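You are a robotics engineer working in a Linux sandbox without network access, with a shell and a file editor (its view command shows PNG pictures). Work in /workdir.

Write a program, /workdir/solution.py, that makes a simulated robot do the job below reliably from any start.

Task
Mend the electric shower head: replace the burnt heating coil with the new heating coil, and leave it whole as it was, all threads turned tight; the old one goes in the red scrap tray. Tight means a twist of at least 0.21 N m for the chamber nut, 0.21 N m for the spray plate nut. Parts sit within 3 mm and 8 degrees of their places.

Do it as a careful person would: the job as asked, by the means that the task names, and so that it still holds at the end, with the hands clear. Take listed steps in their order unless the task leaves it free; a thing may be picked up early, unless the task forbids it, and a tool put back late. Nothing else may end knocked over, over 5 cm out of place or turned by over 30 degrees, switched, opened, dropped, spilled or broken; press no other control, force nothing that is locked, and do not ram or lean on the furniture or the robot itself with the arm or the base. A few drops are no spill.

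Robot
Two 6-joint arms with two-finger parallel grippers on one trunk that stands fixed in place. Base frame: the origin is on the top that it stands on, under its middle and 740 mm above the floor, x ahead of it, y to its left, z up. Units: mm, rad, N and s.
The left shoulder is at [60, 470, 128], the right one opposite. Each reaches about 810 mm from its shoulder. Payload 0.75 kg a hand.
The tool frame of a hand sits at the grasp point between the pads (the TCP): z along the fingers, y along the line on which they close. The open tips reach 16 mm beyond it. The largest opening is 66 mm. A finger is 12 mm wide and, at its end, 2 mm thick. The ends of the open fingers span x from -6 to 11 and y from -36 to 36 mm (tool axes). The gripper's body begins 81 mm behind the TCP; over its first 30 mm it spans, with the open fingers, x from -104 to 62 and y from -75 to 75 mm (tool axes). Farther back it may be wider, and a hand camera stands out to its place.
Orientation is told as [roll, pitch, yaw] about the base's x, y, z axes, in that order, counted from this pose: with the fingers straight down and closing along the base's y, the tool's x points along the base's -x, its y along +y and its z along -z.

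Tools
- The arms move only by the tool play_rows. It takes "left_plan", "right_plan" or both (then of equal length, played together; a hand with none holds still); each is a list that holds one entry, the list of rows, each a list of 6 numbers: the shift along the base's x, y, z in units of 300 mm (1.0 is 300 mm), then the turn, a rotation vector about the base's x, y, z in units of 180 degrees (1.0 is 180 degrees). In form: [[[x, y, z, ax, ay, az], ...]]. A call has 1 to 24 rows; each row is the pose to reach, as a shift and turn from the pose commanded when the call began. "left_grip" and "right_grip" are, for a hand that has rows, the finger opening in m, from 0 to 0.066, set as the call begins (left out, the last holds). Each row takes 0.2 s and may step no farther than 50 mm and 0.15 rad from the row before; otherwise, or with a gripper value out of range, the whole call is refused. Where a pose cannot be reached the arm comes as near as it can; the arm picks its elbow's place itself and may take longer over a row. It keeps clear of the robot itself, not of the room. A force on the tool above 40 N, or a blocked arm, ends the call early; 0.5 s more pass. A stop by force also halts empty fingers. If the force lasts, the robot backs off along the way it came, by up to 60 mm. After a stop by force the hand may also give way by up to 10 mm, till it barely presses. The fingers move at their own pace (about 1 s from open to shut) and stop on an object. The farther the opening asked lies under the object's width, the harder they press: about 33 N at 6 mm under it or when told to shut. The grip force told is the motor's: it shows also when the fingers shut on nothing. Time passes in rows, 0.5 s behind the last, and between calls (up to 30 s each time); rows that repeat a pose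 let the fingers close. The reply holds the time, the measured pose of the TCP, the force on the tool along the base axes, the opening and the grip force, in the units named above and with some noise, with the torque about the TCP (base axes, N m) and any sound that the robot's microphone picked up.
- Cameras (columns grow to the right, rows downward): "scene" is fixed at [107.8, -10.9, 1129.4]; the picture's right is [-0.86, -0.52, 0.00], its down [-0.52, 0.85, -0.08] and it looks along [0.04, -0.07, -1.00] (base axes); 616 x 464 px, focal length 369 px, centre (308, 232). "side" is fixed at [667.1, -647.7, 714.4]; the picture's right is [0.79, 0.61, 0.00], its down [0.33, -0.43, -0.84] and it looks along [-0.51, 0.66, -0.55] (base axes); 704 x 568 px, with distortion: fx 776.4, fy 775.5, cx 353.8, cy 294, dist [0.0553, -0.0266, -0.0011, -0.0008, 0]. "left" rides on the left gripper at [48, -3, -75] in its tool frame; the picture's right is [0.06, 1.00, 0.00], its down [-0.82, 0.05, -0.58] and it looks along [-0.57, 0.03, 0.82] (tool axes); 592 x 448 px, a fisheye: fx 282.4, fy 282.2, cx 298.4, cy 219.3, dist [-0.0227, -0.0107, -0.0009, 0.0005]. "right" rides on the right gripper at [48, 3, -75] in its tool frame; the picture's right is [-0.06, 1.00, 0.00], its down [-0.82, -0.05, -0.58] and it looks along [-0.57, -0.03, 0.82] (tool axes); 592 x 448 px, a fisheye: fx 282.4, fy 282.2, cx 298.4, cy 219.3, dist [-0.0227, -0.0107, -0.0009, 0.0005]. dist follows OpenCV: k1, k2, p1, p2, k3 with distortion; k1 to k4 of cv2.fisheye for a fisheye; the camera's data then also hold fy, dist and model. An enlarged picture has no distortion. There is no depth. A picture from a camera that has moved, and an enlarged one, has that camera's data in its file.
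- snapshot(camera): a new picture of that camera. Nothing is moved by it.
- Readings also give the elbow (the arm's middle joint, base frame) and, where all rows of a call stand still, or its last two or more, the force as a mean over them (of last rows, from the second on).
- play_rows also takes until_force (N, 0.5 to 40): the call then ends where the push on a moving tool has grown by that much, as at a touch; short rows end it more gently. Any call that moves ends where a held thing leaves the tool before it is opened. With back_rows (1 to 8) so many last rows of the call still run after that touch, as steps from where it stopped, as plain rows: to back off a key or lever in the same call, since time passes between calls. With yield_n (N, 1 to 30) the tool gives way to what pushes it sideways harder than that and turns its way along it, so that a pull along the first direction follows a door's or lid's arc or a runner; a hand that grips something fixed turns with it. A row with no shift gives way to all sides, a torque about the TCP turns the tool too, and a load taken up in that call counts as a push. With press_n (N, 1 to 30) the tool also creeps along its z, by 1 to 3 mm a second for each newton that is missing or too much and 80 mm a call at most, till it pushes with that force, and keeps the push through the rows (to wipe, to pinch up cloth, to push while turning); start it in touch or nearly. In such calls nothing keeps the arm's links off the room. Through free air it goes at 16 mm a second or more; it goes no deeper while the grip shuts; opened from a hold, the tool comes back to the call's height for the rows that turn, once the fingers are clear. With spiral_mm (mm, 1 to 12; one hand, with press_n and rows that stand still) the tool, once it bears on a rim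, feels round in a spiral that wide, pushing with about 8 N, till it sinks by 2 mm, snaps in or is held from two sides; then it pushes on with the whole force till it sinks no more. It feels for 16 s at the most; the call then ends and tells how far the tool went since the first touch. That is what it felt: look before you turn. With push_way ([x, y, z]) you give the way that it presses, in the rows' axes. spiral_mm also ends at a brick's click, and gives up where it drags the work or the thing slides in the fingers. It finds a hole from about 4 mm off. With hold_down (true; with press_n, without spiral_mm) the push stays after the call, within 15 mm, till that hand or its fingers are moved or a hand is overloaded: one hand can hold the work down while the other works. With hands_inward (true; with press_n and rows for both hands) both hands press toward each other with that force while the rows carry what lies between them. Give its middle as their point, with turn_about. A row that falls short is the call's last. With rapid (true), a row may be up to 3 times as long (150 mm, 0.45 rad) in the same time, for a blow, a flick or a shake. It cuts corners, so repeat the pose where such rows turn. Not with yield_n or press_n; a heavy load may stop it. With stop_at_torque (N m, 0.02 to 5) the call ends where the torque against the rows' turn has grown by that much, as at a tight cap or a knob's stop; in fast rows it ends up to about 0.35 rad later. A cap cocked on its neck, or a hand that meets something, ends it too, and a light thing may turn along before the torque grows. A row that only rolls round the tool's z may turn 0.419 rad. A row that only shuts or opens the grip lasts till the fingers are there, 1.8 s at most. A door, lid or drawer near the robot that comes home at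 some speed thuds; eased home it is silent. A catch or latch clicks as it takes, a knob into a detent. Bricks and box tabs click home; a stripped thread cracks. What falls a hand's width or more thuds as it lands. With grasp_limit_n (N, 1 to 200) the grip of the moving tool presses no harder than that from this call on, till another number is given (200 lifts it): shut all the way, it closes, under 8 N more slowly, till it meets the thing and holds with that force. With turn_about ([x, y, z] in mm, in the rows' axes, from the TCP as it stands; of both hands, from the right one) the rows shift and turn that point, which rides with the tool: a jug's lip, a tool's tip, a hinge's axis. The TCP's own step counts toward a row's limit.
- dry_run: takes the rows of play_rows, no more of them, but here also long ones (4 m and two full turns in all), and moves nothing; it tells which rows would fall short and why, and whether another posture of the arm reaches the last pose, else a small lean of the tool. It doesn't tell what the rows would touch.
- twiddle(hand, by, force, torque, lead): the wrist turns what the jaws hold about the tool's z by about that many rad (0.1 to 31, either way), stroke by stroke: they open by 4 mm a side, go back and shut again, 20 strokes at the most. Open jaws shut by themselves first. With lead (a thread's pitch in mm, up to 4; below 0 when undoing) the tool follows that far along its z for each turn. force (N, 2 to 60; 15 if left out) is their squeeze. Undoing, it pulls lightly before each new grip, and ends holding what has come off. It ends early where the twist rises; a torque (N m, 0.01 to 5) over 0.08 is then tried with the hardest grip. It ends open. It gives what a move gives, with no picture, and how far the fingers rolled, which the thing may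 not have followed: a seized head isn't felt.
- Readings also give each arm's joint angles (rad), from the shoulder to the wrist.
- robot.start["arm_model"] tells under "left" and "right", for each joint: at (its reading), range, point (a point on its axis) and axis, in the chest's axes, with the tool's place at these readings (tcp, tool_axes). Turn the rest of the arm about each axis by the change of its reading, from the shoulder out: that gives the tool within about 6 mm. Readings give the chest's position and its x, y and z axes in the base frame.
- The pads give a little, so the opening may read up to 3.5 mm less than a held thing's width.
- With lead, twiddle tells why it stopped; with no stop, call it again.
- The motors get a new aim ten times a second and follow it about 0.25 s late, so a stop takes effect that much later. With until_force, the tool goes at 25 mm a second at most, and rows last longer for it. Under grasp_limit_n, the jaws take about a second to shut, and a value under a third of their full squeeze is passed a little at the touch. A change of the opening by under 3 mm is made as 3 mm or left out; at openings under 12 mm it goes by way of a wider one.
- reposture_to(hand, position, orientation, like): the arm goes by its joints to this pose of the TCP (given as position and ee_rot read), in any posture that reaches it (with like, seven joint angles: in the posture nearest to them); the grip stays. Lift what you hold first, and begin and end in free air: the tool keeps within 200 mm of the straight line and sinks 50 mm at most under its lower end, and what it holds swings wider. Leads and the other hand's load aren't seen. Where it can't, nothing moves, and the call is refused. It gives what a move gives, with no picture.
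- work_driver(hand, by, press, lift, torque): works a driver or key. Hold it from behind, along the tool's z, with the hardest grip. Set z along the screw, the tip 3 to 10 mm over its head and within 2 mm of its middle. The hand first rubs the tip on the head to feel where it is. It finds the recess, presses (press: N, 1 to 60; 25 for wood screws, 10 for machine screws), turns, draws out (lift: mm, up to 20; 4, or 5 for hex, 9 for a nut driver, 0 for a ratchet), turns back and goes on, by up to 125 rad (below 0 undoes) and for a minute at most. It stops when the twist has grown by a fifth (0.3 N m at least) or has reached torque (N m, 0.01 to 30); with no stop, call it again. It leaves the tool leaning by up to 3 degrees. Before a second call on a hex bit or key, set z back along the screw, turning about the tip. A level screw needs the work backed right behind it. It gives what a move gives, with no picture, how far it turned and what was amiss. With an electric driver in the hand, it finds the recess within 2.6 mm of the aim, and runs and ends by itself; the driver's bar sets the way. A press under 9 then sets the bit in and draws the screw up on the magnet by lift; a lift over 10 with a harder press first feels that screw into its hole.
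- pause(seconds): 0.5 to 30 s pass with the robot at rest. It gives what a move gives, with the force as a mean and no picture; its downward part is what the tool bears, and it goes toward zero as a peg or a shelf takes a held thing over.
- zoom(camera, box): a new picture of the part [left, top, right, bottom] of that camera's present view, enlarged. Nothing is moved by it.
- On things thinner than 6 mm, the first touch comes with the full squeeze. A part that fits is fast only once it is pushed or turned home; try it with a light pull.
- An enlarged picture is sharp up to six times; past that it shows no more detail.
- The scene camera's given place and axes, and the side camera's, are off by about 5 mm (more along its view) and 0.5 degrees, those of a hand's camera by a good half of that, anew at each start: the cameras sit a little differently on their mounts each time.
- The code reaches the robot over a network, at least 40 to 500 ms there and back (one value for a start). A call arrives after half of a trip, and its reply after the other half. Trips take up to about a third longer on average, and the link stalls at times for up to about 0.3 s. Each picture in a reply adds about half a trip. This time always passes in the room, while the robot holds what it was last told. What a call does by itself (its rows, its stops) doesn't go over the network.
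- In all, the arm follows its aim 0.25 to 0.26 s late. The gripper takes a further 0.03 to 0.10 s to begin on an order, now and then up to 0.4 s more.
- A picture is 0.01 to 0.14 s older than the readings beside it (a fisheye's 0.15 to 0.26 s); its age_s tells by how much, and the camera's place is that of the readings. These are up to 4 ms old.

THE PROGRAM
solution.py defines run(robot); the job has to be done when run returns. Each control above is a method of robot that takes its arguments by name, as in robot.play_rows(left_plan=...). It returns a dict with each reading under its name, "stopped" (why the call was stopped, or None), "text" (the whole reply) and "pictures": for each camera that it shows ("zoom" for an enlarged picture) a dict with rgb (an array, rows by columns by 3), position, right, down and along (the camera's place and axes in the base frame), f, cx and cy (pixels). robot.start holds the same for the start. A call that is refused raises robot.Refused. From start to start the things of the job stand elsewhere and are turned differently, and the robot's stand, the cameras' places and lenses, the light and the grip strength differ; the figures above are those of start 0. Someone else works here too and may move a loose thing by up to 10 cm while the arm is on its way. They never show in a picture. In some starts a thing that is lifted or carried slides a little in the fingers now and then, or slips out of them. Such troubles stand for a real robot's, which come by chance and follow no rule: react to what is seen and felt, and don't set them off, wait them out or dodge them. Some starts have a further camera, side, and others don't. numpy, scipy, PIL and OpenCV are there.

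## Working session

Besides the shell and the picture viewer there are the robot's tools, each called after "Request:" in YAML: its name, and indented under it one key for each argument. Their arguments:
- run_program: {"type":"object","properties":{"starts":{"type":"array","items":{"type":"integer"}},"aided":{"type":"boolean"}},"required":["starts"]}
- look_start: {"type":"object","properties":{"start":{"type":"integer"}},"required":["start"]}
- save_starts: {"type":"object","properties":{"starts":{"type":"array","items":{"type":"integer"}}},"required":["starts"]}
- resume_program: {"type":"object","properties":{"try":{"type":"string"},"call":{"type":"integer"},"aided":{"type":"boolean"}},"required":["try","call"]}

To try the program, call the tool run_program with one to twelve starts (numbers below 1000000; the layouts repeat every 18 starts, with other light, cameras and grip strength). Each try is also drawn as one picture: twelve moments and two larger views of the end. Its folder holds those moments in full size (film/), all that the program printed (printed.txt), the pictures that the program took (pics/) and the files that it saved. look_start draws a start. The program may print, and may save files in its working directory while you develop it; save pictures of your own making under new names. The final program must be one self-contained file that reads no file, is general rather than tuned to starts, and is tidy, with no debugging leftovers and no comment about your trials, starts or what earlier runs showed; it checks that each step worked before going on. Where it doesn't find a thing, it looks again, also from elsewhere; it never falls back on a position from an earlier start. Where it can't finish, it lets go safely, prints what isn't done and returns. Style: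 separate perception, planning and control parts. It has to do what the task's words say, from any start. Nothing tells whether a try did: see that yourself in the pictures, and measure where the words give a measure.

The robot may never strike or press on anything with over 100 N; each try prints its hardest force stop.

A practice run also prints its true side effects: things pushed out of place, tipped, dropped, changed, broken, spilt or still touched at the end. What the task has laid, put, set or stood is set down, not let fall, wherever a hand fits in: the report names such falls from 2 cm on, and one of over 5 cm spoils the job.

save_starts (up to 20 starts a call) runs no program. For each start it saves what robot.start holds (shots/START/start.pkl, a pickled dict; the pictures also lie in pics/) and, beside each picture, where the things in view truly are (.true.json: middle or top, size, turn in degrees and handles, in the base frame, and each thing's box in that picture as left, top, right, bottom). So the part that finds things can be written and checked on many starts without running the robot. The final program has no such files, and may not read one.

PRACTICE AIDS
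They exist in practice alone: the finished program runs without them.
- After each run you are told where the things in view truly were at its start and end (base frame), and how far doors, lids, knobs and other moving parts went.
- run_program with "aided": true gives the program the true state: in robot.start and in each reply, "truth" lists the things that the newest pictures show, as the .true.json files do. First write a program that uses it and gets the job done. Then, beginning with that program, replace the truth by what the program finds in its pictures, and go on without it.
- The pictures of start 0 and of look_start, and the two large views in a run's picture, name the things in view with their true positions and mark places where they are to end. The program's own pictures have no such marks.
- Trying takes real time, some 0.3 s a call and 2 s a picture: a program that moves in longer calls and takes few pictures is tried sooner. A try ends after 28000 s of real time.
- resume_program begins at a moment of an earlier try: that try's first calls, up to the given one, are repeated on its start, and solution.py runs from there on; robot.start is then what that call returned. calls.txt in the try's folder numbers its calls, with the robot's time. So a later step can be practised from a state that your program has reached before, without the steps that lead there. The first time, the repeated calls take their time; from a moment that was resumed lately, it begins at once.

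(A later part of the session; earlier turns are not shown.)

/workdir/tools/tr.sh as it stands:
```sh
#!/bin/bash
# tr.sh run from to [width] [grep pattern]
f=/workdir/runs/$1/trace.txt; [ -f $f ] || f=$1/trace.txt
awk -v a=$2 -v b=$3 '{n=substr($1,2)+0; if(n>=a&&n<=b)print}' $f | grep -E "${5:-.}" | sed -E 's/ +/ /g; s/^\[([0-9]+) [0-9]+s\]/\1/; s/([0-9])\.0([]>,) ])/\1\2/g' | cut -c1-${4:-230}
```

Request:
run_program:
  starts: [0,1,2,3,4,6,8,9,13,14,17,34]
  aided: true

```text
start 0: the program ran to its end; ended at 281 s after 142 calls; force stops 0; side effects: shower body is still touched; picture: runs/026_start0/film.png
truly, at the start (base frame, mm): shower head body middle [205.0, 53.0, 64.0], turned 88.0 degrees; spreader bowl middle [228.0, 52.0, 74.0], turned 88.0 degrees; spray plate middle [228.0, 52.0, 103.0], turned 88.0 degrees; new heating coil middle [232.0, 243.0, 29.0], turned 145.0 degrees; spray plate nut middle [228.0, 52.0, 123.0], turned 88.0 degrees; scrap tray top [21.0, 266.0, 4.0], turned 100.0 degrees; spare coil board middle [210.0, 250.0, 5.0], turned 123.0 degrees; red scrap tray middle [21.0, 266.0, 13.0], turned 100.0 degrees
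truly, at the end (base frame, mm): shower head body middle [190.0, 10.0, 64.0], turned 15.0 degrees; spreader bowl middle [195.0, -12.0, 74.0], turned 15.0 degrees; spray plate middle [195.0, -12.0, 103.0], turned 15.0 degrees; new heating coil middle [232.0, 243.0, 29.0], turned 145.0 degrees; spray plate nut middle [132.0, -239.0, 7.0], turned 98.0 degrees; scrap tray top [21.0, 266.0, 4.0], turned 100.0 degrees; spare coil board middle [210.0, 250.0, 5.0], turned 123.0 degrees; red scrap tray middle [21.0, 266.0, 13.0], turned 100.0 degrees; shower head leaflet middle [-201.0, 55.0, 133.0], turned 83.0 degrees
The shower head is mended.

start 1: the program ran to its end; ended at 303 s after 151 calls; force stops 0; side effects: shower body is still touched; picture: runs/026_start1/film.png
truly, at the start (base frame, mm): shower head body middle [124.0, 131.0, 64.0], turned -97.0 degrees; spreader bowl middle [101.0, 134.0, 74.0], turned -97.0 degrees; spray plate middle [101.0, 134.0, 103.0], turned -97.0 degrees; new heating coil middle [88.0, -242.0, 29.0], turned 135.0 degrees; spray plate nut middle [101.0, 134.0, 123.0], turned -97.0 degrees; scrap tray top [215.0, -243.0, 4.0], turned -104.0 degrees; shower head leaflet middle [439.0, 50.0, 133.0], turned -103.0 degrees; red scrap tray middle [215.0, -243.0, 13.0], turned -104.0 degrees; spare coil board middle [57.0, -195.0, 5.0], turned -59.0 degrees
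truly, at the end (base frame, mm): shower head body middle [152.0, -13.0, 64.0], turned 168.0 degrees; spreader bowl middle [157.0, 10.0, 74.0], turned 169.0 degrees; spray plate middle [157.0, 10.0, 103.0], turned 168.0 degrees; new heating coil middle [88.0, -242.0, 29.0], turned 135.0 degrees; spray plate nut middle [108.0, 239.0, 7.0], turned -126.0 degrees; scrap tray top [215.0, -243.0, 4.0], turned -104.0 degrees; spare coil board middle [57.0, -195.0, 5.0], turned -59.0 degrees; red scrap tray middle [215.0, -243.0, 13.0], turned -104.0 degrees; shower head leaflet middle [439.0, 50.0, 133.0], turned -103.0 degrees
The shower head is mended.

start 2: the program ran to its end; ended at 229 s after 126 calls; force stops 0; side effects: none; picture: runs/026_start2/film.png
truly, at the start (base frame, mm): shower head body middle [157.0, 13.0, 64.0], turned -75.0 degrees; spreader bowl middle [135.0, 7.0, 74.0], turned -75.0 degrees; spray plate middle [135.0, 7.0, 103.0], turned -75.0 degrees; new heating coil middle [30.0, -317.0, 17.0], turned 170.0 degrees; spray plate nut middle [135.0, 7.0, 123.0], turned -75.0 degrees; scrap tray top [234.0, -273.0, 4.0], turned -101.0 degrees; red scrap tray middle [234.0, -273.0, 13.0], turned -101.0 degrees; shower head leaflet middle [442.0, -99.0, 133.0], turned -91.0 degrees; spare coil board middle [71.0, -230.0, 5.0], turned -108.0 degrees
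truly, at the end (base frame, mm): shower head body middle [161.0, -10.0, 64.0], turned 168.0 degrees; spreader bowl middle [166.0, 12.0, 74.0], turned 168.0 degrees; spray plate middle [166.0, 12.0, 103.0], turned 168.0 degrees; new heating coil middle [30.0, -317.0, 17.0], turned 170.0 degrees; spray plate nut middle [166.0, 12.0, 123.0], turned 168.0 degrees; scrap tray top [234.0, -273.0, 4.0], turned -101.0 degrees; red scrap tray middle [234.0, -273.0, 13.0], turned -101.0 degrees
While trying to stand the new coil ready: the right hand was stopped: out of reach
While trying to stand the new coil ready: the right hand was stopped: out of reach
While trying to stand the new coil ready: the right hand was stopped: out of reach
While trying to stand the new coil ready: the right hand was stopped: out of reach
Not done: stand the new coil ready; take off the spray plate nut

start 3: the program ran to its end; ended at 295 s after 142 calls; force stops 0; side effects: shower body is still touched; picture: runs/026_start3/film.png
truly, at the start (base frame, mm): shower head body middle [66.0, 145.0, 64.0], turned -103.0 degrees; spreader bowl middle [44.0, 150.0, 74.0], turned -103.0 degrees; spray plate middle [44.0, 150.0, 103.0], turned -103.0 degrees; new heating coil middle [74.0, -270.0, 29.0], turned -75.0 degrees; spray plate nut middle [44.0, 150.0, 123.0], turned -103.0 degrees; scrap tray top [235.0, -245.0, 4.0], turned -95.0 degrees; red scrap tray middle [235.0, -245.0, 13.0], turned -95.0 degrees; shower head leaflet middle [452.0, 7.0, 133.0], turned -79.0 degrees
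truly, at the end (base frame, mm): shower head body middle [161.0, -11.0, 65.0], turned 168.0 degrees; spreader bowl middle [166.0, 11.0, 74.0], turned 168.0 degrees; spray plate middle [166.0, 12.0, 103.0], turned 168.0 degrees; new heating coil middle [74.0, -270.0, 29.0], turned -75.0 degrees; spray plate nut middle [114.0, 242.0, 7.0], turned -127.0 degrees; scrap tray top [235.0, -245.0, 4.0], turned -95.0 degrees; spare coil board middle [63.0, -224.0, 5.0], turned -112.0 degrees; red scrap tray middle [235.0, -245.0, 13.0], turned -95.0 degrees; shower head leaflet middle [452.0, 7.0, 133.0], turned -79.0 degrees
The shower head is mended.

start 4: the program ran to its end; ended at 324 s after 150 calls; force stops 0; side effects: shower body is still touched; picture: runs/026_start4/film.png
truly, at the start (base frame, mm): shower head body middle [165.0, 115.0, 64.0], turned -56.0 degrees; spreader bowl middle [146.0, 102.0, 74.0], turned -56.0 degrees; spray plate middle [146.0, 102.0, 103.0], turned -56.0 degrees; new heating coil middle [59.0, -136.0, 29.0], turned -122.0 degrees; spray plate nut middle [146.0, 102.0, 123.0], turned -56.0 degrees; scrap tray top [222.0, -216.0, 4.0], turned -87.0 degrees; shower head leaflet middle [412.0, -14.0, 133.0], turned -87.0 degrees; red scrap tray middle [222.0, -216.0, 13.0], turned -87.0 degrees; spare coil board middle [83.0, -172.0, 5.0], turned -107.0 degrees
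truly, at the end (base frame, mm): shower head body middle [159.0, -11.0, 64.0], turned 169.0 degrees; spreader bowl middle [164.0, 11.0, 74.0], turned 169.0 degrees; spray plate middle [164.0, 11.0, 103.0], turned 169.0 degrees; new heating coil middle [-16.0, -177.0, 20.0], turned -108.0 degrees; spray plate nut middle [111.0, 240.0, 7.0], turned -95.0 degrees; scrap tray top [222.0, -216.0, 4.0], turned -87.0 degrees; spare coil board middle [83.0, -172.0, 5.0], turned -107.0 degrees; red scrap tray middle [222.0, -216.0, 13.0], turned -87.0 degrees; shower head leaflet middle [412.0, -14.0, 133.0], turned -87.0 degrees
The shower head is mended.

start 6: the program ran to its end; ended at 355 s after 175 calls; force stops 0; side effects: shower body is still touched; picture: runs/026_start6/film.png
truly, at the start (base frame, mm): shower head body middle [178.0, -30.0, 64.0], turned -126.0 degrees; spreader bowl middle [159.0, -17.0, 74.0], turned -126.0 degrees; spray plate middle [159.0, -17.0, 103.0], turned -126.0 degrees; new heating coil middle [12.0, -241.0, 25.0], turned -90.0 degrees; spray plate nut middle [159.0, -17.0, 123.0], turned -126.0 degrees; scrap tray top [257.0, -274.0, 4.0], turned -104.0 degrees; red scrap tray middle [257.0, -274.0, 13.0], turned -104.0 degrees; spare coil board middle [77.0, -283.0, 5.0], turned -90.0 degrees
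truly, at the end (base frame, mm): shower head body middle [162.0, -20.0, 64.0], turned 166.0 degrees; spreader bowl middle [167.0, 3.0, 74.0], turned 166.0 degrees; spray plate middle [167.0, 3.0, 103.0], turned 166.0 degrees; new heating coil middle [1.0, -184.0, 20.0], turned -89.0 degrees; spray plate nut middle [115.0, 238.0, 7.0], turned -127.0 degrees; scrap tray top [257.0, -274.0, 4.0], turned -104.0 degrees; spare coil board middle [77.0, -283.0, 5.0], turned -90.0 degrees; red scrap tray middle [257.0, -274.0, 13.0], turned -104.0 degrees; shower head leaflet middle [452.0, 75.0, 133.0], turned -91.0 degrees
The shower head is mended.

start 8: the program ran to its end; ended at 268 s after 123 calls; force stops 0; side effects: none; picture: runs/026_start8/film.png
truly, at the start (base frame, mm): shower head body middle [177.0, 107.0, 64.0], turned -63.0 degrees; spreader bowl middle [157.0, 96.0, 74.0], turned -63.0 degrees; spray plate middle [157.0, 96.0, 103.0], turned -63.0 degrees; new heating coil middle [17.0, -149.0, 25.0], turned 35.0 degrees; spray plate nut middle [157.0, 96.0, 123.0], turned -63.0 degrees; scrap tray top [251.0, -237.0, 4.0], turned -81.0 degrees; shower head leaflet middle [460.0, 94.0, 133.0], turned -75.0 degrees; red scrap tray middle [251.0, -237.0, 13.0], turned -81.0 degrees; spare coil board middle [59.0, -224.0, 5.0], turned -111.0 degrees
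truly, at the end (base frame, mm): shower head body middle [164.0, -10.0, 64.0], turned 169.0 degrees; spreader bowl middle [168.0, 12.0, 74.0], turned 169.0 degrees; spray plate middle [168.0, 12.0, 103.0], turned 169.0 degrees; new heating coil middle [17.0, -149.0, 25.0], turned 35.0 degrees; spray plate nut middle [168.0, 12.0, 123.0], turned 169.0 degrees; scrap tray top [251.0, -237.0, 4.0], turned -81.0 degrees; red scrap tray middle [251.0, -237.0, 13.0], turned -81.0 degrees
While trying to stand the new coil ready: the right hand was stopped: out of reach
While trying to stand the new coil ready: the right hand was stopped: out of reach
While trying to stand the new coil ready: the right hand was stopped: out of reach
While trying to stand the new coil ready: the right hand was stopped: out of reach
Not done: stand the new coil ready; take off the spray plate nut

start 9: the program ran to its end; ended at 339 s after 138 calls; force stops 0; side effects: shower body is still touched; picture: runs/026_start9/film.png
truly, at the start (base frame, mm): shower head body middle [189.0, 14.0, 64.0], turned -58.0 degrees; spreader bowl middle [170.0, 2.0, 74.0], turned -58.0 degrees; spray plate middle [170.0, 2.0, 103.0], turned -58.0 degrees; new heating coil middle [82.0, -212.0, 29.0], turned -77.0 degrees; spray plate nut middle [170.0, 2.0, 123.0], turned -58.0 degrees; scrap tray top [226.0, -216.0, 4.0], turned -118.0 degrees; red scrap tray middle [226.0, -216.0, 13.0], turned -118.0 degrees; shower head leaflet middle [452.0, 87.0, 133.0], turned -79.0 degrees
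truly, at the end (base frame, mm): shower head body middle [167.0, -11.0, 64.0], turned 169.0 degrees; spreader bowl middle [171.0, 11.0, 74.0], turned 169.0 degrees; spray plate middle [171.0, 11.0, 103.0], turned 169.0 degrees; new heating coil middle [82.0, -212.0, 29.0], turned -77.0 degrees; spray plate nut middle [119.0, 244.0, 7.0], turned -109.0 degrees; scrap tray top [226.0, -216.0, 4.0], turned -118.0 degrees; red scrap tray middle [226.0, -216.0, 13.0], turned -118.0 degrees; spare coil board middle [43.0, -208.0, 5.0], turned -72.0 degrees; shower head leaflet middle [452.0, 87.0, 133.0], turned -79.0 degrees
The shower head is mended.

start 13: the program ran to its end; ended at 309 s after 147 calls; force stops 0; side effects: shower body is still touched; picture: runs/026_start13/film.png
truly, at the start (base frame, mm): shower head body middle [190.0, 9.0, 64.0], turned 128.0 degrees; spreader bowl middle [208.0, 23.0, 74.0], turned 128.0 degrees; spray plate middle [208.0, 23.0, 103.0], turned 128.0 degrees; new heating coil middle [208.0, 249.0, 29.0], turned 141.0 degrees; spray plate nut middle [208.0, 23.0, 123.0], turned 128.0 degrees; scrap tray top [9.0, 274.0, 4.0], turned 83.0 degrees; spare coil board middle [237.0, 283.0, 5.0], turned 74.0 degrees; red scrap tray middle [9.0, 274.0, 13.0], turned 83.0 degrees
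truly, at the end (base frame, mm): shower head body middle [191.0, 14.0, 64.0], turned 15.0 degrees; spreader bowl middle [197.0, -8.0, 74.0], turned 15.0 degrees; spray plate middle [197.0, -8.0, 103.0], turned 15.0 degrees; new heating coil middle [208.0, 249.0, 29.0], turned 141.0 degrees; spray plate nut middle [133.0, -241.0, 7.0], turned 97.0 degrees; scrap tray top [9.0, 274.0, 4.0], turned 83.0 degrees; spare coil board middle [237.0, 283.0, 5.0], turned 74.0 degrees; red scrap tray middle [9.0, 274.0, 13.0], turned 83.0 degrees; shower head leaflet middle [-193.0, -11.0, 133.0], turned 90.0 degrees
The shower head is mended.

start 14: the program ran to its end; ended at 315 s after 155 calls; force stops 0; side effects: shower body is still touched; picture: runs/026_start14/film.png
truly, at the start (base frame, mm): shower head body middle [74.0, 142.0, 64.0], turned -99.0 degrees; spreader bowl middle [52.0, 145.0, 74.0], turned -99.0 degrees; spray plate middle [52.0, 145.0, 103.0], turned -99.0 degrees; new heating coil middle [84.0, -239.0, 25.0], turned 96.0 degrees; spray plate nut middle [52.0, 145.0, 123.0], turned -99.0 degrees; scrap tray top [232.0, -218.0, 4.0], turned -85.0 degrees; red scrap tray middle [232.0, -218.0, 13.0], turned -85.0 degrees
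truly, at the end (base frame, mm): shower head body middle [149.0, -12.0, 64.0], turned 169.0 degrees; spreader bowl middle [154.0, 11.0, 74.0], turned 169.0 degrees; spray plate middle [154.0, 11.0, 103.0], turned 169.0 degrees; new heating coil middle [14.0, -283.0, 20.0], turned 114.0 degrees; spray plate nut middle [106.0, 241.0, 7.0], turned -96.0 degrees; scrap tray top [232.0, -218.0, 4.0], turned -85.0 degrees; spare coil board middle [69.0, -168.0, 5.0], turned -72.0 degrees; red scrap tray middle [232.0, -218.0, 13.0], turned -85.0 degrees; shower head leaflet middle [414.0, 16.0, 133.0], turned -94.0 degrees
The shower head is mended.

start 17: the program ran to its end; ended at 391 s after 186 calls; force stops 0; side effects: shower body is still touched; picture: runs/026_start17/film.png
truly, at the start (base frame, mm): shower head body middle [202.0, 1.0, 64.0], turned 112.0 degrees; spreader bowl middle [223.0, 10.0, 74.0], turned 112.0 degrees; spray plate middle [223.0, 10.0, 103.0], turned 112.0 degrees; new heating coil middle [165.0, 170.0, 17.0], turned 132.0 degrees; spray plate nut middle [223.0, 10.0, 123.0], turned 112.0 degrees; scrap tray top [25.0, 286.0, 4.0], turned 81.0 degrees; spare coil board middle [215.0, 262.0, 5.0], turned 116.0 degrees; red scrap tray middle [25.0, 286.0, 13.0], turned 81.0 degrees
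truly, at the end (base frame, mm): shower head body middle [187.0, 14.0, 64.0], turned 16.0 degrees; spreader bowl middle [193.0, -8.0, 74.0], turned 16.0 degrees; spray plate middle [193.0, -8.0, 103.0], turned 16.0 degrees; new heating coil middle [-71.0, 174.0, 20.0], turned -3.0 degrees; spray plate nut middle [126.0, -236.0, 7.0], turned 78.0 degrees; scrap tray top [25.0, 286.0, 4.0], turned 81.0 degrees; spare coil board middle [215.0, 262.0, 5.0], turned 116.0 degrees; red scrap tray middle [25.0, 286.0, 13.0], turned 81.0 degrees; shower head leaflet middle [-191.0, -85.0, 133.0], turned 98.0 degrees
The shower head is mended.

start 34: the program ran to its end; ended at 349 s after 156 calls; force stops 0; side effects: shower body is still touched; picture: runs/026_start34/film.png
truly, at the start (base frame, mm): shower head body middle [161.0, 33.0, 64.0], turned -43.0 degrees; spreader bowl middle [145.0, 16.0, 74.0], turned -43.0 degrees; spray plate middle [145.0, 16.0, 103.0], turned -43.0 degrees; new heating coil middle [26.0, -224.0, 29.0], turned -92.0 degrees; spray plate nut middle [145.0, 16.0, 123.0], turned -43.0 degrees; scrap tray top [228.0, -221.0, 4.0], turned -95.0 degrees; red scrap tray middle [228.0, -221.0, 13.0], turned -95.0 degrees; shower head leaflet middle [434.0, -51.0, 133.0], turned -100.0 degrees; spare coil board middle [19.0, -174.0, 5.0], turned -103.0 degrees
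truly, at the end (base frame, mm): shower head body middle [153.0, -7.0, 64.0], turned 168.0 degrees; spreader bowl middle [158.0, 15.0, 74.0], turned 168.0 degrees; spray plate middle [158.0, 15.0, 103.0], turned 168.0 degrees; new heating coil middle [26.0, -224.0, 29.0], turned -92.0 degrees; spray plate nut middle [110.0, 240.0, 7.0], turned -100.0 degrees; scrap tray top [228.0, -221.0, 4.0], turned -95.0 degrees; spare coil board middle [19.0, -174.0, 5.0], turned -103.0 degrees; red scrap tray middle [228.0, -221.0, 13.0], turned -95.0 degrees; shower head leaflet middle [434.0, -51.0, 133.0], turned -100.0 degrees
The shower head is mended.
```

```bash
cd /workdir; for s in 2 8; do echo "--- $s"; tools/tr.sh 026_start$s 60 100 330 | grep -v "let_go\|unload" | head -16; done; for s in 0 1 3 4 6 9 13 14 17 34; do echo "--- $s"; tools/tr.sh 026_start$s 0 999 220 "calibrate|TROUBLE|<play|<repo|REFUSED|fit_coil|end cpu|!"; done
```

```text
--- 2
60 fit 2 84 (<160.6 10.2 116 y-14 t0>,0.0704)
64 fit 3 83 (<160.7 10.9 116 y-11 t0>,0.0752)
67 fit 4 80 (<160.7 10.6 116 y-11 t0>,0.0832)
69 fit 5 82 (<160.6 10.2 116 y-11 t0>,0.128)
71 fit 6 76 (<160.8 10.9 116 y-10 t0>,0.135)
73 fit 7 81 (<160.8 10.8 116 y-10 t0>,0.152)
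73 calibrate(R doubt=3) = True <160.8 10.8 0 y-103 t0> q[56.2 0.6 -5.5 -82.5 -44.4 46.5] foot[-1.1 -1.1 -2.8] cam[0.1 0.9 -2.5]{body 166 12 0-128 y-102 t0}
73 ===== 2 stand the new coil ready
78 find_places(view new coil [150 0 0] 420) = ([24.8 -314.9 20]) {new 30 -317 -7-42 y170 t93}
85 fit_coil((view,view) [24.8 -314.9 20]) = <30.1 -342.7 16.3 y-18 t91.6> {new 30 -317 -7-42 y170 t93}
85 free_spot(R 19 [36.1 -323.6 16.8] ..) = [-42 -288 0]
86 <play_rows> ["right hand out of reach, approached as far as the arm can: row 3 (row 3: the arm would meet the robot's body; short by 7 mm and 0.052 rad)"]
86 ##### TROUBLE the right hand was stopped: out of reach
88 restate_aim(R) R@<30.4 -322.4 191.9 y-115 t0.3> w66
90 ===== 2 stand the new coil ready
97 fit_coil((view,view) [36.1 -323.6 16.8]) = <30.2 -342.7 16.3 y-18 t91.7> {new 30 -317 -7-42 y170 t93}
--- 8
62 fit 3 84 (<160.9 11.6 116 y-10 t0>,0.075)
65 fit 4 79 (<160.9 11.7 116 y-10 t0>,0.0749)
67 fit 5 84 (<160.8 11.3 116 y-10 t0>,0.102)
69 fit 6 78 (<160.8 11.1 116 y-10 t0>,0.106)
71 fit 7 80 (<160.8 11.1 116 y-10 t0>,0.105)
71 calibrate(R doubt=3) = True <160.8 11.1 0 y-102 t0> q[28.9 4.2 -0.8 -17.8 -30.4 -1.5] foot[-0.8 -1.7 -1.5] cam[-1.7 -3.8 2.4]{body 168 13 0-128 y-101 t0}
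71 ===== 2 stand the new coil ready
75 find_places(view new coil [150 0 0] 420) = ([15.4 -151.8 20]) {new 17 -149 -3-52 y35 t19}
82 fit_coil((view,view) [15.4 -151.8 20]) = <7.4 -151.7 43.5 y1 t20.2> {new 17 -149 -3-52 y35 t19}
82 free_spot(R 19 [13.9 -154.1 24.7] ..) = [-42 -216 0]
83 <play_rows> ["right hand out of reach, approached as far as the arm can: row 8 (row 8: the arm would meet the robot's body; short by 5 mm and 0.157 rad)"]
83 ##### TROUBLE the right hand was stopped: out of reach
85 restate_aim(R) R@<-2.9 -143.1 192.7 y-97 t15> w66
87 ===== 2 stand the new coil ready
94 fit_coil((view,view) [13.9 -154.1 24.7]) = <7.4 -151.9 43.8 y1 t20.1> {new 17 -149 -3-52 y35 t19}
94 free_spot(R 19 [13.9 -154.3 25] ..) = [-42 -216 0]
--- 0
25 calibrate(L doubt=10) = True <224.8 53.8 0 y175 t0> q[-14.3 6.5 -5.4 60.9 34.1 -2.9] foot[0.2 -1.1 -2.7] cam[-1.5 -2.4 6.7]{body 228 52 0-128 y178 t0}
69 calibrate(R doubt=3) = True <192.2 -12.5 0 y104 t0> q[-0.3 1.5 1.7 -21 29.2 28.7] foot[0.3 1.2 -0.6] cam[-2.7 -0.2 -2.4]{body 196 -12 0-128 y104 t0}
81 fit_coil((view,view) [233.7 235.5 20]) = <228.2 245.2 48.9 y0 t0.9> {new 232 243 9-49 y145 t0}
142 end cpu 6
--- 1
26 calibrate(L doubt=10) = True <103.7 135.6 0 y-7 t0> q[-6.9 3.8 1.4 16.9 -21.2 56.3] foot[-0.1 -0.2 -2.6] cam[1.9 -1.6 0]{body 101 134 0-128 y-7 t0}
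68 calibrate(R doubt=3) = True <159.4 7.7 0 y-103 t0> q[4.9 8.5 -9.9 -53.6 36.3 0.3] foot[0.4 2.4 -3.1] cam[6.2 -1.3 -3.5]{body 157 9 0-128 y-102 t0}
89 fit_coil((view,view) [84.6 -240.5 20]) = <86.9 -242.7 49.5 y-0 t0.7> {new 88 -242 9-49 y135 t0}
151 end cpu 6
--- 3
25 calibrate(L doubt=10) = True <39.3 148.9 0 y-10 t0> q[-1 3.8 0.8 -33 6.3 34.4] foot[-0 -0.1 -1.8] cam[1.1 0.7 -0.3]{body 44 150 0-128 y-13 t0}
70 calibrate(R doubt=3) = True <161.2 9.5 0 y-102 t0> q[35.8 2.5 -5.7 -39.5 -28.6 -12.5] foot[-0.8 -1.4 -2.1] cam[0.3 0.6 1.6]{body 165 11 0-128 y-101 t0}
80 fit_coil((view,view) [77.2 -272.6 20]) = <77 -273 50 y-0 t0.4> {new 74 -270 9-49 y-75 t0}
142 end cpu 6
--- 4
26 calibrate(L doubt=10) = True <143.8 100.3 0 y32 t0> q[4.9 -10.3 11.9 -31.1 -15.1 -61] foot[0 0.3 -1] cam[1.3 1.5 1]{body 146 102 0-128 y34 t0}
69 calibrate(R doubt=3) = True <161.7 9.4 0 y-102 t0> q[15.5 4.4 -0.1 -71.9 27.3 13.5] foot[-0.2 0.1 0.9] cam[-2.3 0.1 2]{body 164 11 0-128 y-102 t0}
80 fit_coil((view,view) [62.2 -133.6 20]) = <56.5 -137.3 49.8 y0 t0.3> {new 59 -136 9-49 y-122 t0}
96 fit_coil((view,view) [-18.4 -178.9 20.8]) = <-18.5 -177.8 39.9 y0 t0.7> {new -16 -177 0-40 y-108 t0}
150 end cpu 6
--- 6
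25 calibrate(R doubt=10) = True <153 -11.4 0 y-37 t0> q[26.5 -1.8 -9.1 25.6 -33.7 26] foot[-0.4 0.2 -3.2] cam[2.3 0.3 -3.5]{body 159 -16 0-128 y-36 t0}
69 calibrate(L doubt=3) = True <161.3 1.8 0 y-102 t0> q[16.8 -0.5 0.1 -80.4 12.4 48.8] foot[-0.7 4.4 0.2] cam[-1.1 1.6 -4.1]{body 167 2 0-128 y-104 t0}
91 fit_coil((view,view) [15 -238.8 20]) = <7.3 -241.1 42.7 y-0 t21.9> {new 12 -241 0-50 y-90 t21}
108 fit_coil((view,view) [1.9 -184.3 20.5]) = <1 -183.8 39.5 y0 t0.6> {new 1 -184 0-40 y-89 t0}
175 end cpu 7
--- 9
26 calibrate(L doubt=10) = True <156.3 0.3 0 y30 t0> q[-6.5 -1.1 9.3 -39.8 7 9.7] foot[-0.2 0.5 -1.5] cam[3 -1 -3.6]{body 169 2 0-128 y32 t0}
71 calibrate(R doubt=3) = True <159.6 13.2 0 y-102 t0> q[6.8 -4.7 -0.4 34.5 5.5 44.2] foot[-0.6 -2.4 -1.4] cam[-1.2 -1 1.1]{body 171 12 0-128 y-100 t0}
81 fit_coil((view,view) [72.4 -207.5 20]) = <74.5 -212.5 49.9 y0 t0.5> {new 82 -212 9-49 y-77 t0}
138 end cpu 6
--- 13
25 calibrate(L doubt=10) = True <204.1 19.6 0 y-146 t0> q[21.7 -8.6 -4 -71.8 26.3 -43.5] foot[0.2 0.5 -1.9] cam[-1.8 -2.2 -4.3]{body 208 23 0-128 y-142 t0}
72 calibrate(R doubt=3) = True <194.4 -9.4 0 y105 t0> q[-18.5 0.1 -2.4 23.7 45.4 33.3] foot[-0.2 -1.7 -3.3] cam[0.5 0.9 -5.4]{body 198 -8 0-128 y105 t0}
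84 fit_coil((view,view) [200.9 263.9 20]) = <204.2 246.7 49.5 y0 t0.2> {new 208 249 9-49 y141 t0}
147 end cpu 6
--- 14
25 calibrate(L doubt=10) = True <54.4 145.2 0 y-9 t0> q[-18 -2.9 0.2 7.5 -39.6 -75] foot[-0.4 0.3 -0.6] cam[-2.5 -1.4 0.2]{body 51 146 0-128 y-9 t0}
69 calibrate(R doubt=3) = True <155.5 10.3 0 y-102 t0> q[-0.4 4.7 7.1 -2 -15 26.1] foot[-0.2 -0.9 -1.8] cam[-0.7 4.5 -0]{body 155 10 0-128 y-102 t0}
79 fit_coil((view,view) [89.4 -234.9 20]) = <86.4 -247.5 45.1 y1 t23.5> {new 84 -239 -1-52 y96 t23}
95 fit_coil((view,view) [14.7 -282.3 20.3]) = <13.2 -283.5 42.4 y0 t0.3> {new 14 -283 0-40 y114 t0}
155 end cpu 6
--- 17
25 calibrate(L doubt=10) = True <225.4 8 0 y-162 t0> q[15.7 -3.7 -1.9 -55.5 -13.5 -1.3] foot[0.4 -0.3 -0.3] cam[2.7 -0.1 -2.5]{body 223 10 0-128 y-158 t0}
73 calibrate(R doubt=3) = True <195.9 -9.1 0 y106 t0> q[0.1 -5.5 0.1 -7.7 -11.2 -46.4] foot[-0.2 -0.8 -2.8] cam[1.8 -0.4 1.6]{body 193 -8 0-128 y106 t0}
85 fit_coil((view,view) [170.2 165.2 20]) = <151.3 158 15.6 y-63 t93.4> {new 165 170 -7-42 y132 t93}
103 fit_coil((view,view) [-59.8 169.3 19.2]) = <-77.9 180.1 15.3 y76 t92.9> {new -63 173 -7-42 y78 t93}
122 fit_coil((view,view) [-64.5 173.1 22.7]) = <-67.8 174.1 39.6 y-0 t0.4> {new -71 174 0-40 y-3 t0}
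186 end cpu 7
--- 34
26 calibrate(L doubt=10) = True <146.9 15.1 0 y48 t0> q[24.9 -6.3 4.7 -45.6 9 -23.6] foot[0.4 -0 -0.7] cam[-3.5 -1.3 2.3]{body 145 16 0-128 y47 t0}
71 calibrate(R doubt=3) = True <159.7 13.1 0 y-101 t0> q[12.4 5.7 -3.1 -36.8 -11 30.5] foot[-0.2 -0.1 -2.2] cam[-0.9 -0.4 -1.8]{body 158 13 0-128 y-102 t0}
94 fit_coil((view,view) [27 -224 20]) = <27.6 -224.8 49.4 y0 t0.2> {new 26 -224 9-49 y-92 t0}
156 end cpu 7
```

```bash
cd /workdir && grep -l dry_run exp/*.py; grep -h -A6 dry_run exp/*.py | head -40; grep -rh "dry_run" runs/*/trace.txt runs/*/printed.txt | cut -c1-400 | head -12; for s in 1 6 34; do echo "--- $s"; tools/tr.sh 026_start$s 68 100 160 | grep -v "let_go\| fit " | head -14; done
```

```text
--- 1
68 calibrate(R doubt=3) = True <159.4 7.7 0 y-103 t0> q[4.9 8.5 -9.9 -53.6 36.3 0.3] foot[0.4 2.4 -3.1] cam[6.2 -1.3 -3.5]{body 157 9 0-128 y-102 t0}
68 ===== 2 stand the new coil ready
72 find_places(view new coil [150 0 0] 420) = ([95.1 -246.6 20],[547 -172 20]) {new 88 -242 9-49 y135 t0}
74 find_places(view new coil [150 0 0] 420) = () {new 88 -242 9-49 y135 t0}
76 find_places(view new coil [150 0 0] 420) = () {new 88 -242 9-49 y135 t0}
78 find_places(view new coil [150 0 0] 420) = () {new 88 -242 9-49 y135 t0}
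81 find_places(view new coil [150 0 0] 420) = ([83 -239 20],[452.8 -75.9 20]) {new 88 -242 9-49 y135 t0}
83 find_places(view new coil [150 0 0] 420) = ([84.6 -240.5 20]) {new 88 -242 9-49 y135 t0}
89 fit_coil((view,view) [84.6 -240.5 20]) = <86.9 -242.7 49.5 y-0 t0.7> {new 88 -242 9-49 y135 t0}
89 ===== 3 take off the spray plate nut
92 find_part(view spray plate <159.4 7.7 116 y0 t0> 25) = <159.3 7.6 116.3 y-13 t0> {plate 157 10 90-116 y168 t0}
93 find_pipe((view) [159.3 7.8 0]) = -1.8 {body 157 9 0-128 y-102 t0}
97 reach(R <137.7 -85.7 36 y-101 t120> across=1.5 height=2 tries=3) miss [-0.4 -0.4 -0.3]
97 reach_from_side(R <137.7 -85.7 36 y-101 t120>) q[1.4 0.1 2.6 0 -0.7 -0]
--- 6
69 calibrate(L doubt=3) = True <161.3 1.8 0 y-102 t0> q[16.8 -0.5 0.1 -80.4 12.4 48.8] foot[-0.7 4.4 0.2] cam[-1.1 1.6 -4.1]{body 167 2 0-128 y-104 t0}
69 ===== 2 stand the new coil ready
74 find_places(view new coil [150 0 0] 420) = ([2 -236 20]) {new 12 -241 0-50 y-90 t21}
76 find_places(view new coil [150 0 0] 420) = () {new 12 -241 0-50 y-90 t21}
78 find_places(view new coil [150 0 0] 420) = () {new 12 -241 0-50 y-90 t21}
80 find_places(view new coil [150 0 0] 420) = () {new 12 -241 0-50 y-90 t21}
83 find_places(view new coil [150 0 0] 420) = () {new 12 -241 0-50 y-90 t21}
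85 find_places(view new coil [150 0 0] 420) = ([15 -238.8 20]) {new 12 -241 0-50 y-90 t21}
91 fit_coil((view,view) [15 -238.8 20]) = <7.3 -241.1 42.7 y-0 t21.9> {new 12 -241 0-50 y-90 t21}
91 free_spot(R 19 [14.8 -241.1 24.2] ..) = [2 -184 0]
94 reach(R <4.7 -241.1 49.2 y-78 t21.9>) miss [-0.3 0.1 -0.1]
96 clasp(R 33.5 20) R@<5.1 -240.8 48.4 y-78 t22.1> w33 {body 167 2 0-128 y-104 t0}
--- 34
71 calibrate(R doubt=3) = True <159.7 13.1 0 y-101 t0> q[12.4 5.7 -3.1 -36.8 -11 30.5] foot[-0.2 -0.1 -2.2] cam[-0.9 -0.4 -1.8]{body 158 13 0-128 y-102 t0}
71 ===== 2 stand the new coil ready
75 find_places(view new coil [150 0 0] 420) = ([33.2 -216.4 20],[539.2 -288.6 20]) {new 26 -224 9-49 y-92 t0}
77 find_places(view new coil [150 0 0] 420) = () {new 26 -224 9-49 y-92 t0}
79 find_places(view new coil [150 0 0] 420) = () {new 26 -224 9-49 y-92 t0}
81 find_places(view new coil [150 0 0] 420) = () {new 26 -224 9-49 y-92 t0}
84 find_places(view new coil [150 0 0] 420) = ([38.1 -228.5 20]) {new 26 -224 9-49 y-92 t0}
86 find_places(view new coil [150 0 0] 420) = ([30.4 -226.2 20]) {new 26 -224 9-49 y-92 t0}
88 find_places(view new coil [150 0 0] 420) = ([27 -224 20]) {new 26 -224 9-49 y-92 t0}
94 fit_coil((view,view) [27 -224 20]) = <27.6 -224.8 49.4 y0 t0.2> {new 26 -224 9-49 y-92 t0}
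94 ===== 3 take off the spray plate nut
97 find_part(view spray plate <159.7 13.1 116 y0 t0> 25) = <159.5 13.1 116.2 y-12 t0.1> {plate 158 14 90-116 y168 t0}
98 find_pipe((view) [159.5 13.2 0]) = -1.78 {body 158 13 0-128 y-102 t0}
```

```bash
cd /workdir && for s in 9 17; do echo "--- $s"; tools/tr.sh 026_start$s 25 200 230 | grep -v "let_go\| fit " ; done
```

```text
--- 9
26 calibrate(L doubt=10) = True <156.3 0.3 0 y30 t0> q[-6.5 -1.1 9.3 -39.8 7 9.7] foot[-0.2 0.5 -1.5] cam[3 -1 -3.6]{body 169 2 0-128 y32 t0}
29 find_part(view spray plate <156.3 0.3 116 y0 t0> 25) = <156.6 0.8 115.8 y30 t0.1> {plate 170 2 90-116 y-58 t0}
30 find_pipe((view) [156.6 0.9 0]) = 0.524 {body 169 2 0-128 y32 t0}
30 ===== 1 bring the head to where both hands reach it
31 find_part(view spray plate <156.6 0.9 116 y0 t0> 25) = <156.5 0.7 115.8 y30 t0.1> {plate 170 2 90-116 y-58 t0}
32 find_pipe((view) [156.5 0.8 0]) = 0.524 {body 169 2 0-128 y32 t0}
32 >carry_head(L <160 10 0 y-102 t0>)
35 find_part(view spray plate <156.5 0.8 116 y0 t0> 12) = <156.4 0.3 116.1 y30 t0.2> {plate 170 2 90-116 y-58 t0}
35 find_tip(view [156.4 0.3 128]) {body 169 2 0-128 y32 t0}
35 find_part(view spray plate nut <156.4 0.3 132 y0 t0> 6 4) = <156.3 0.9 130.2 y0 t0.1> {nut 170 2 116-130 y-58 t0}
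38 reach(L <156.3 0.9 135 y168 t0>) miss [-0.7 -0.3 1]
40 clasp(L 28) L@<155.3 0.3 136.1 y168 t0.1> w28 {body 169 2 0-128 y31 t0}
46 carry_head <159.6 10.9 0 y-102 t0>{body 171 12 0-128 y-100 t0}
49 find_part(view spray plate <159.6 10.9 116 y0 t0> 25) = <158.7 9.7 116.4 y-12 t0.2> {plate 171 12 90-116 y170 t0}
50 find_pipe((view) [158.7 9.7 0]) = -1.78 {body 171 12 0-128 y-100 t0}
71 calibrate(R doubt=3) = True <159.6 13.2 0 y-102 t0> q[6.8 -4.7 -0.4 34.5 5.5 44.2] foot[-0.6 -2.4 -1.4] cam[-1.2 -1 1.1]{body 171 12 0-128 y-100 t0}
71 ===== 2 stand the new coil ready
75 find_places(view new coil [150 0 0] 420) = ([72.4 -207.5 20]) {new 82 -212 9-49 y-77 t0}
81 fit_coil((view,view) [72.4 -207.5 20]) = <74.5 -212.5 49.9 y0 t0.5> {new 82 -212 9-49 y-77 t0}
81 ===== 3 take off the spray plate nut
84 find_part(view spray plate <159.6 13.2 116 y0 t0> 25) = <159.4 13.4 116.5 y-9 t0.2> {plate 171 12 90-116 y170 t0}
85 find_pipe((view) [159.5 13.7 0]) = -1.73 {body 171 12 0-128 y-100 t0}
89 reach(R <144.5 -81.2 36 y-102 t120> across=1.5 height=2 tries=3) miss [0.7 -0.1 -0.7]
89 reach_from_side(R <144.5 -81.2 36 y-102 t120>) q[1.3 0.2 2.6 -0 -0.6 -0]
91 clasp(R 26) R@<145 -81 35.1 y-102 t119.7> w27 {body 171 12 0-128 y-100 t0}
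95 find_part(view spray plate <159.5 13.7 116 y0 t0> 12) = <157.8 9.7 116.1 y-12 t0.2> {plate 171 12 90-116 y170 t0}
95 find_tip(view [157.9 9.7 128]) {body 171 12 0-128 y-100 t0}
95 find_part(view spray plate nut <157.9 9.7 132 y0 t0> 6 4) = <157.7 10.3 130.1 y0 t0.1> {nut 171 12 116-130 y170 t0}
97 find_part(view spray plate nut <157.7 10.3 130.1 y0 t0.1> 5 4 0.005) = <158.2 8.8 131 y-0 t0.2> {nut 171 12 116-130 y170 t0}
100 reach(L <157.9 9.6 135 y-60 t0> across=0.6) miss [-0.1 -0.5 0.8]
102 clasp(L 28) L@<158.5 8.2 137.1 y-60 t0.7> w29 {body 171 12 0-128 y-101 t0}
104 stroke True L@<157.8 8.5 138.2 y-95 t0.8> w29 q6 2.84 tw -0.00 {body 171 12 0-128 y-101 t0}
106 wind_back([157.9 9.6 135] -2.85) L@<157.8 9.7 135.3 y-60 t1.2> w44{body 171 12 0-128 y-101 t0}{nut 171 11 117-131 y134 t0}
107 stroke True L@<158.1 9.6 136 y-95 t1.1> w29 q6 2.84 tw 0.07 {body 171 12 0-129 y-101 t0}
108 wind_back([157.9 9.6 135] -2.85) L@<157.5 10.6 134.3 y-61 t1.2> w44{body 171 12 0-128 y-101 t0}{nut 171 11 118-132 y99 t0}
109 stroke True L@<157.8 9.8 135.4 y-95 t1.1> w29 q6 2.84 tw 0.05 {body 171 11 -1-129 y-101 t1}
110 wind_back([157.9 9.6 135] -2.85) L@<157.1 10.2 134.8 y-61 t1.1> w44{body 171 12 0-128 y-101 t0}{nut 171 11 119-133 y64 t0}
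111 stroke True L@<158.2 10.3 135.4 y-95 t1> w29 q6 2.84 tw 0.03 {body 171 12 0-129 y-101 t0}
113 wind_back([157.9 9.6 135] -2.85) L@<157 9.8 134.8 y-61 t0.9> w44{body 171 12 0-128 y-101 t0}{nut 171 11 120-134 y30 t0}
114 stroke True L@<158.5 10.4 135.3 y-95 t0.9> w29 q6 2.84 tw 0.09 {body 171 12 0-128 y-101 t0}
115 wind_back([157.9 9.6 135] -2.85) L@<158.9 10.2 134.1 y-60 t0.8> w44{body 171 12 0-128 y-101 t0}{nut 171 11 120-135 y-4 t0}
116 stroke True L@<158.5 9.9 135 y-95 t0.8> w29 q6 2.84 tw 0.04 {body 171 12 0-128 y-101 t0}
118 wind_back([157.9 9.6 135] -2.85) L@<157.8 9.1 134.6 y-60 t0.7> w44{body 171 12 0-128 y-101 t0}{nut 171 11 121-135 y-38 t0}
119 stroke True L@<158.5 9.2 135.2 y-95 t0.7> w29 q6 2.84 tw 0.05 {body 171 12 0-128 y-101 t0}
120 wind_back([157.9 9.6 135] -2.85) L@<158.3 9.5 133.4 y-60 t0.8> w44{body 171 12 0-128 y-101 t0}{nut 171 11 122-136 y-72 t0}
121 stroke True L@<158.3 9.6 133.6 y-95 t0.7> w29 q6 2.84 tw 0.02 {body 171 12 0-128 y-101 t0}
122 wind_back([157.9 9.6 135] 0) L@<158.1 9.1 133.5 y103 t0.6> w44{body 171 12 0-128 y-101 t0}{nut 171 11 122-136 y-105 t0}
127 reach(L <157.9 9.6 141 y103 t0>) miss [-0 -0.2 4.1]
129 clasp(L 28 25) L@<157.8 9 145.1 y103 t1> w28 {body 171 12 0-128 y-101 t0}
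131 find_part(view spray plate <157.9 9.7 116 y0 t0> 10) = <158.3 9.4 116.1 y-12 t0.3> {plate 171 11 90-116 y169 t0}
131 comes_free(L) = True L@<157.3 9.7 162.5 y103 t1> w28{body 171 12 0-128 y-101 t0}
131 free_spot(L 15 [110 239.9 64] ..) = [110 244 0]
131 >set_down(L [110 244 0])
135 set_down L@<110.3 242.3 17.3 y103 t0> w66
138 find_part(view spray plate nut <110 244 14 y0 t0> 18 4 0.005) = <110.1 243.5 15.8 y0 t0.1> {nut 119 244 0-14 y-109 t0}
138 end cpu 6
--- 17
25 calibrate(L doubt=10) = True <225.4 8 0 y-162 t0> q[15.7 -3.7 -1.9 -55.5 -13.5 -1.3] foot[0.4 -0.3 -0.3] cam[2.7 -0.1 -2.5]{body 223 10 0-128 y-158 t0}
28 find_part(view spray plate <225.4 8 116 y0 t0> 25) = <225.3 7.8 116.1 y22 t0.1> {plate 223 10 90-116 y112 t0}
29 find_pipe((view) [225.4 7.8 0]) = -2.76 {body 223 10 0-128 y-158 t0}
29 ===== 1 bring the head to where both hands reach it
31 find_part(view spray plate <225.4 7.8 116 y0 t0> 25) = <225.5 7.6 116 y22 t0.2> {plate 223 10 90-116 y112 t0}
32 find_pipe((view) [225.5 7.6 0]) = -2.76 {body 223 10 0-128 y-158 t0}
32 >carry_head(L <195 -10 0 y106 t0>)
35 find_part(view spray plate <225.5 7.6 116 y0 t0> 12) = <225.6 7.8 116 y22 t0.2> {plate 223 10 90-116 y112 t0}
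35 find_tip(view [225.6 7.8 128]) {body 223 10 0-128 y-158 t0}
35 find_part(view spray plate nut <225.6 7.8 132 y0 t0> 6 4) = <225.3 8.4 130.1 y0 t0> {nut 223 10 116-130 y112 t0}
41 reach(L <225.3 8.4 135 y156 t0>) miss [1.3 -0.2 0.9]
43 clasp(L 28) L@<226.4 7.4 135.8 y156 t0.1> w28 {body 223 11 0-128 y-158 t0}
48 carry_head <195.2 -10.3 0 y106 t0>{body 193 -8 0-128 y106 t0}
51 find_part(view spray plate <195.2 -10.3 116 y0 t0> 25) = <195.6 -10.2 115.9 y16 t0.2> {plate 193 -8 90-116 y16 t0}
52 find_pipe((view) [195.6 -10.2 0]) = 1.85 {body 193 -8 0-128 y106 t0}
73 calibrate(R doubt=3) = True <195.9 -9.1 0 y106 t0> q[0.1 -5.5 0.1 -7.7 -11.2 -46.4] foot[-0.2 -0.8 -2.8] cam[1.8 -0.4 1.6]{body 193 -8 0-128 y106 t0}
73 ===== 2 stand the new coil ready
78 find_places(view new coil [150 0 0] 420) = ([170.2 165.2 20],[-135.9 53.1 20]) {new 165 170 -7-42 y132 t93}
85 fit_coil((view,view) [170.2 165.2 20]) = <151.3 158 15.6 y-63 t93.4> {new 165 170 -7-42 y132 t93}
85 free_spot(L 19 [168.2 168.7 16.8] ..) = [-62 172 0]
88 reach(L <165.5 166.9 19.6 y32 t0>) miss [0 0.5 -0.4]
90 clasp(L 33.5 20) L@<164.7 168.4 18.4 y32 t0.2> w28 {body 193 -8 0-128 y106 t0}
103 fit_coil((view,view) [-59.8 169.3 19.2]) = <-77.9 180.1 15.3 y76 t92.9> {new -63 173 -7-42 y78 t93}
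103 free_spot(L 19 [-59.2 172.8 16.2] ..) = [-62 172 0]
107 reach(L <-62.2 174 19.1 y159 t135.3>) miss [0.8 -0.2 0.5]
109 clasp(L 33.5 20) L@<-62.6 173.9 19.5 y159 t135.1> w30 {body 193 -8 0-128 y106 t0}
122 fit_coil((view,view) [-64.5 173.1 22.7]) = <-67.8 174.1 39.6 y-0 t0.4> {new -71 174 0-40 y-3 t0}
122 ===== 3 take off the spray plate nut
125 find_part(view spray plate <195.9 -9.1 116 y0 t0> 25) = <195.8 -10.2 116 y16 t0.2> {plate 193 -8 90-116 y16 t0}
126 find_pipe((view) [195.7 -10.2 0]) = 1.85 {body 193 -8 0-128 y106 t0}
130 reach(L <169.3 82.1 36 y106 t120> across=1.5 height=2 tries=3) miss [1.4 -0.4 0.3]
130 reach_from_side(L <169.3 82.1 36 y106 t120>) q[-1.3 0.2 2.6 0.1 -0.6 0]
132 clasp(L 26) L@<171.5 82.2 36.5 y106 t119.7> w26 {body 193 -8 0-128 y106 t0}
135 find_part(view spray plate <195.7 -10.2 116 y0 t0> 12) = <195.8 -8.8 116.1 y16 t0.1> {plate 193 -8 90-116 y16 t0}
135 find_tip(view [195.8 -8.8 128]) {body 193 -8 0-128 y106 t0}
135 find_part(view spray plate nut <195.8 -8.8 132 y0 t0> 6 4) = <195.5 -9.4 130.3 y0 t0.1> {nut 193 -8 116-130 y16 t0}
137 find_part(view spray plate nut <195.5 -9.4 130.3 y0 t0.1> 5 4 0.005) = <195.8 -8.4 130.4 y-0 t0.2> {nut 193 -8 116-130 y16 t0}
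138 reach(R <195.7 -8.9 135 y88 t0> across=0.6) miss [-0 0 -0.9]
140 clasp(R 28) R@<196.5 -9 133.4 y88 t0.4> w28 {body 193 -8 0-128 y106 t0}
142 stroke True R@<196.9 -9.1 133.9 y53 t0.3> w28 q6 2.84 tw 0.04 {body 193 -8 0-128 y106 t0}
145 wind_back([195.7 -8.9 135] -2.85) R@<195 -9.6 132.7 y87 t1> w43{body 193 -8 0-128 y106 t0}{nut 193 -8 117-131 y-19 t0}
146 stroke True R@<196.1 -10.1 133.1 y53 t0.8> w28 q6 2.84 tw 0.03 {body 193 -8 0-128 y106 t0}
149 wind_back([195.7 -8.9 135] -2.85) R@<196.1 -8.7 134.8 y87 t0.6> w43{body 193 -8 0-128 y106 t0}{nut 193 -8 118-132 y-54 t0}
150 stroke True R@<196.9 -8.6 135.5 y54 t0.9> w28 q6 2.84 tw 0.02 {body 193 -8 0-128 y106 t0}
153 wind_back([195.7 -8.9 135] -2.85) R@<196.1 -8.7 135.1 y88 t1.1> w44{body 193 -8 0-128 y106 t0}{nut 193 -8 119-133 y-88 t0}
154 stroke True R@<197.3 -8.3 136.6 y53 t1.1> w28 q6 2.84 tw 0.01 {body 193 -8 0-129 y106 t0}
157 wind_back([195.7 -8.9 135] -2.85) R@<195.7 -8.3 135 y87 t1.2> w44{body 193 -8 0-128 y106 t0}{nut 193 -8 120-134 y-125 t0}
158 stroke True R@<196.9 -8.7 135.8 y54 t1.1> w28 q6 2.84 tw 0.05 {body 193 -8 0-128 y106 t0}
161 wind_back([195.7 -8.9 135] -2.85) R@<196 -9.6 134.1 y88 t1.2> w44{body 193 -8 0-128 y106 t0}{nut 193 -8 120-134 y-160 t0}
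162 stroke True R@<196.3 -9.7 135 y54 t1> w28 q6 2.84 tw 0.03 {body 193 -8 0-128 y106 t0}
165 wind_back([195.7 -8.9 135] -2.85) R@<195.4 -8.3 135 y87 t0.7> w44{body 193 -8 0-128 y106 t0}{nut 193 -8 121-135 y164 t0}
166 stroke True R@<196.6 -8.3 136.9 y54 t0.8> w28 q6 2.85 tw -0.02 {body 193 -8 0-129 y106 t0}
169 wind_back([195.7 -8.9 135] -2.85) R@<194.5 -11 134.3 y88 t1.5> w44{body 193 -8 0-128 y106 t0}{nut 193 -8 122-136 y129 t0}
170 stroke True R@<195.2 -10 138.1 y54 t1.3> w28 q6 2.85 tw 0.04 {body 193 -8 0-128 y106 t0}
173 wind_back([195.7 -8.9 135] 0) R@<196.5 -8.9 135.2 y-109 t0.7> w44{body 193 -8 0-128 y106 t0}{nut 194 -8 122-136 y79 t0}
175 reach(R <195.7 -8.9 141 y-109 t0>) miss [-0.5 0.3 -1.3]
177 clasp(R 28 25) R@<195.9 -10 140.4 y-109 t0.7> w28 {body 193 -8 0-128 y106 t0}
179 find_part(view spray plate <195.8 -8.8 116 y0 t0> 10) = <196.1 -8.7 116 y16 t0.3> {plate 193 -8 90-116 y16 t0}
179 comes_free(R) = True R@<196.5 -9.2 159.3 y-109 t0.8> w28{body 193 -8 0-128 y106 t0}
179 free_spot(R 15 [127.5 -240 64] ..) = [130 -240 0]
179 >set_down(R [130 -240 0])
183 set_down R@<129.2 -240.4 18.1 y-107 t0.4> w66
186 find_part(view spray plate nut <130 -240 14 y0 t0> 18 4 0.005) = <128.8 -238.2 16.3 y0 t0.2> {nut 126 -236 0-14 y78 t0}
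186 end cpu 7
```

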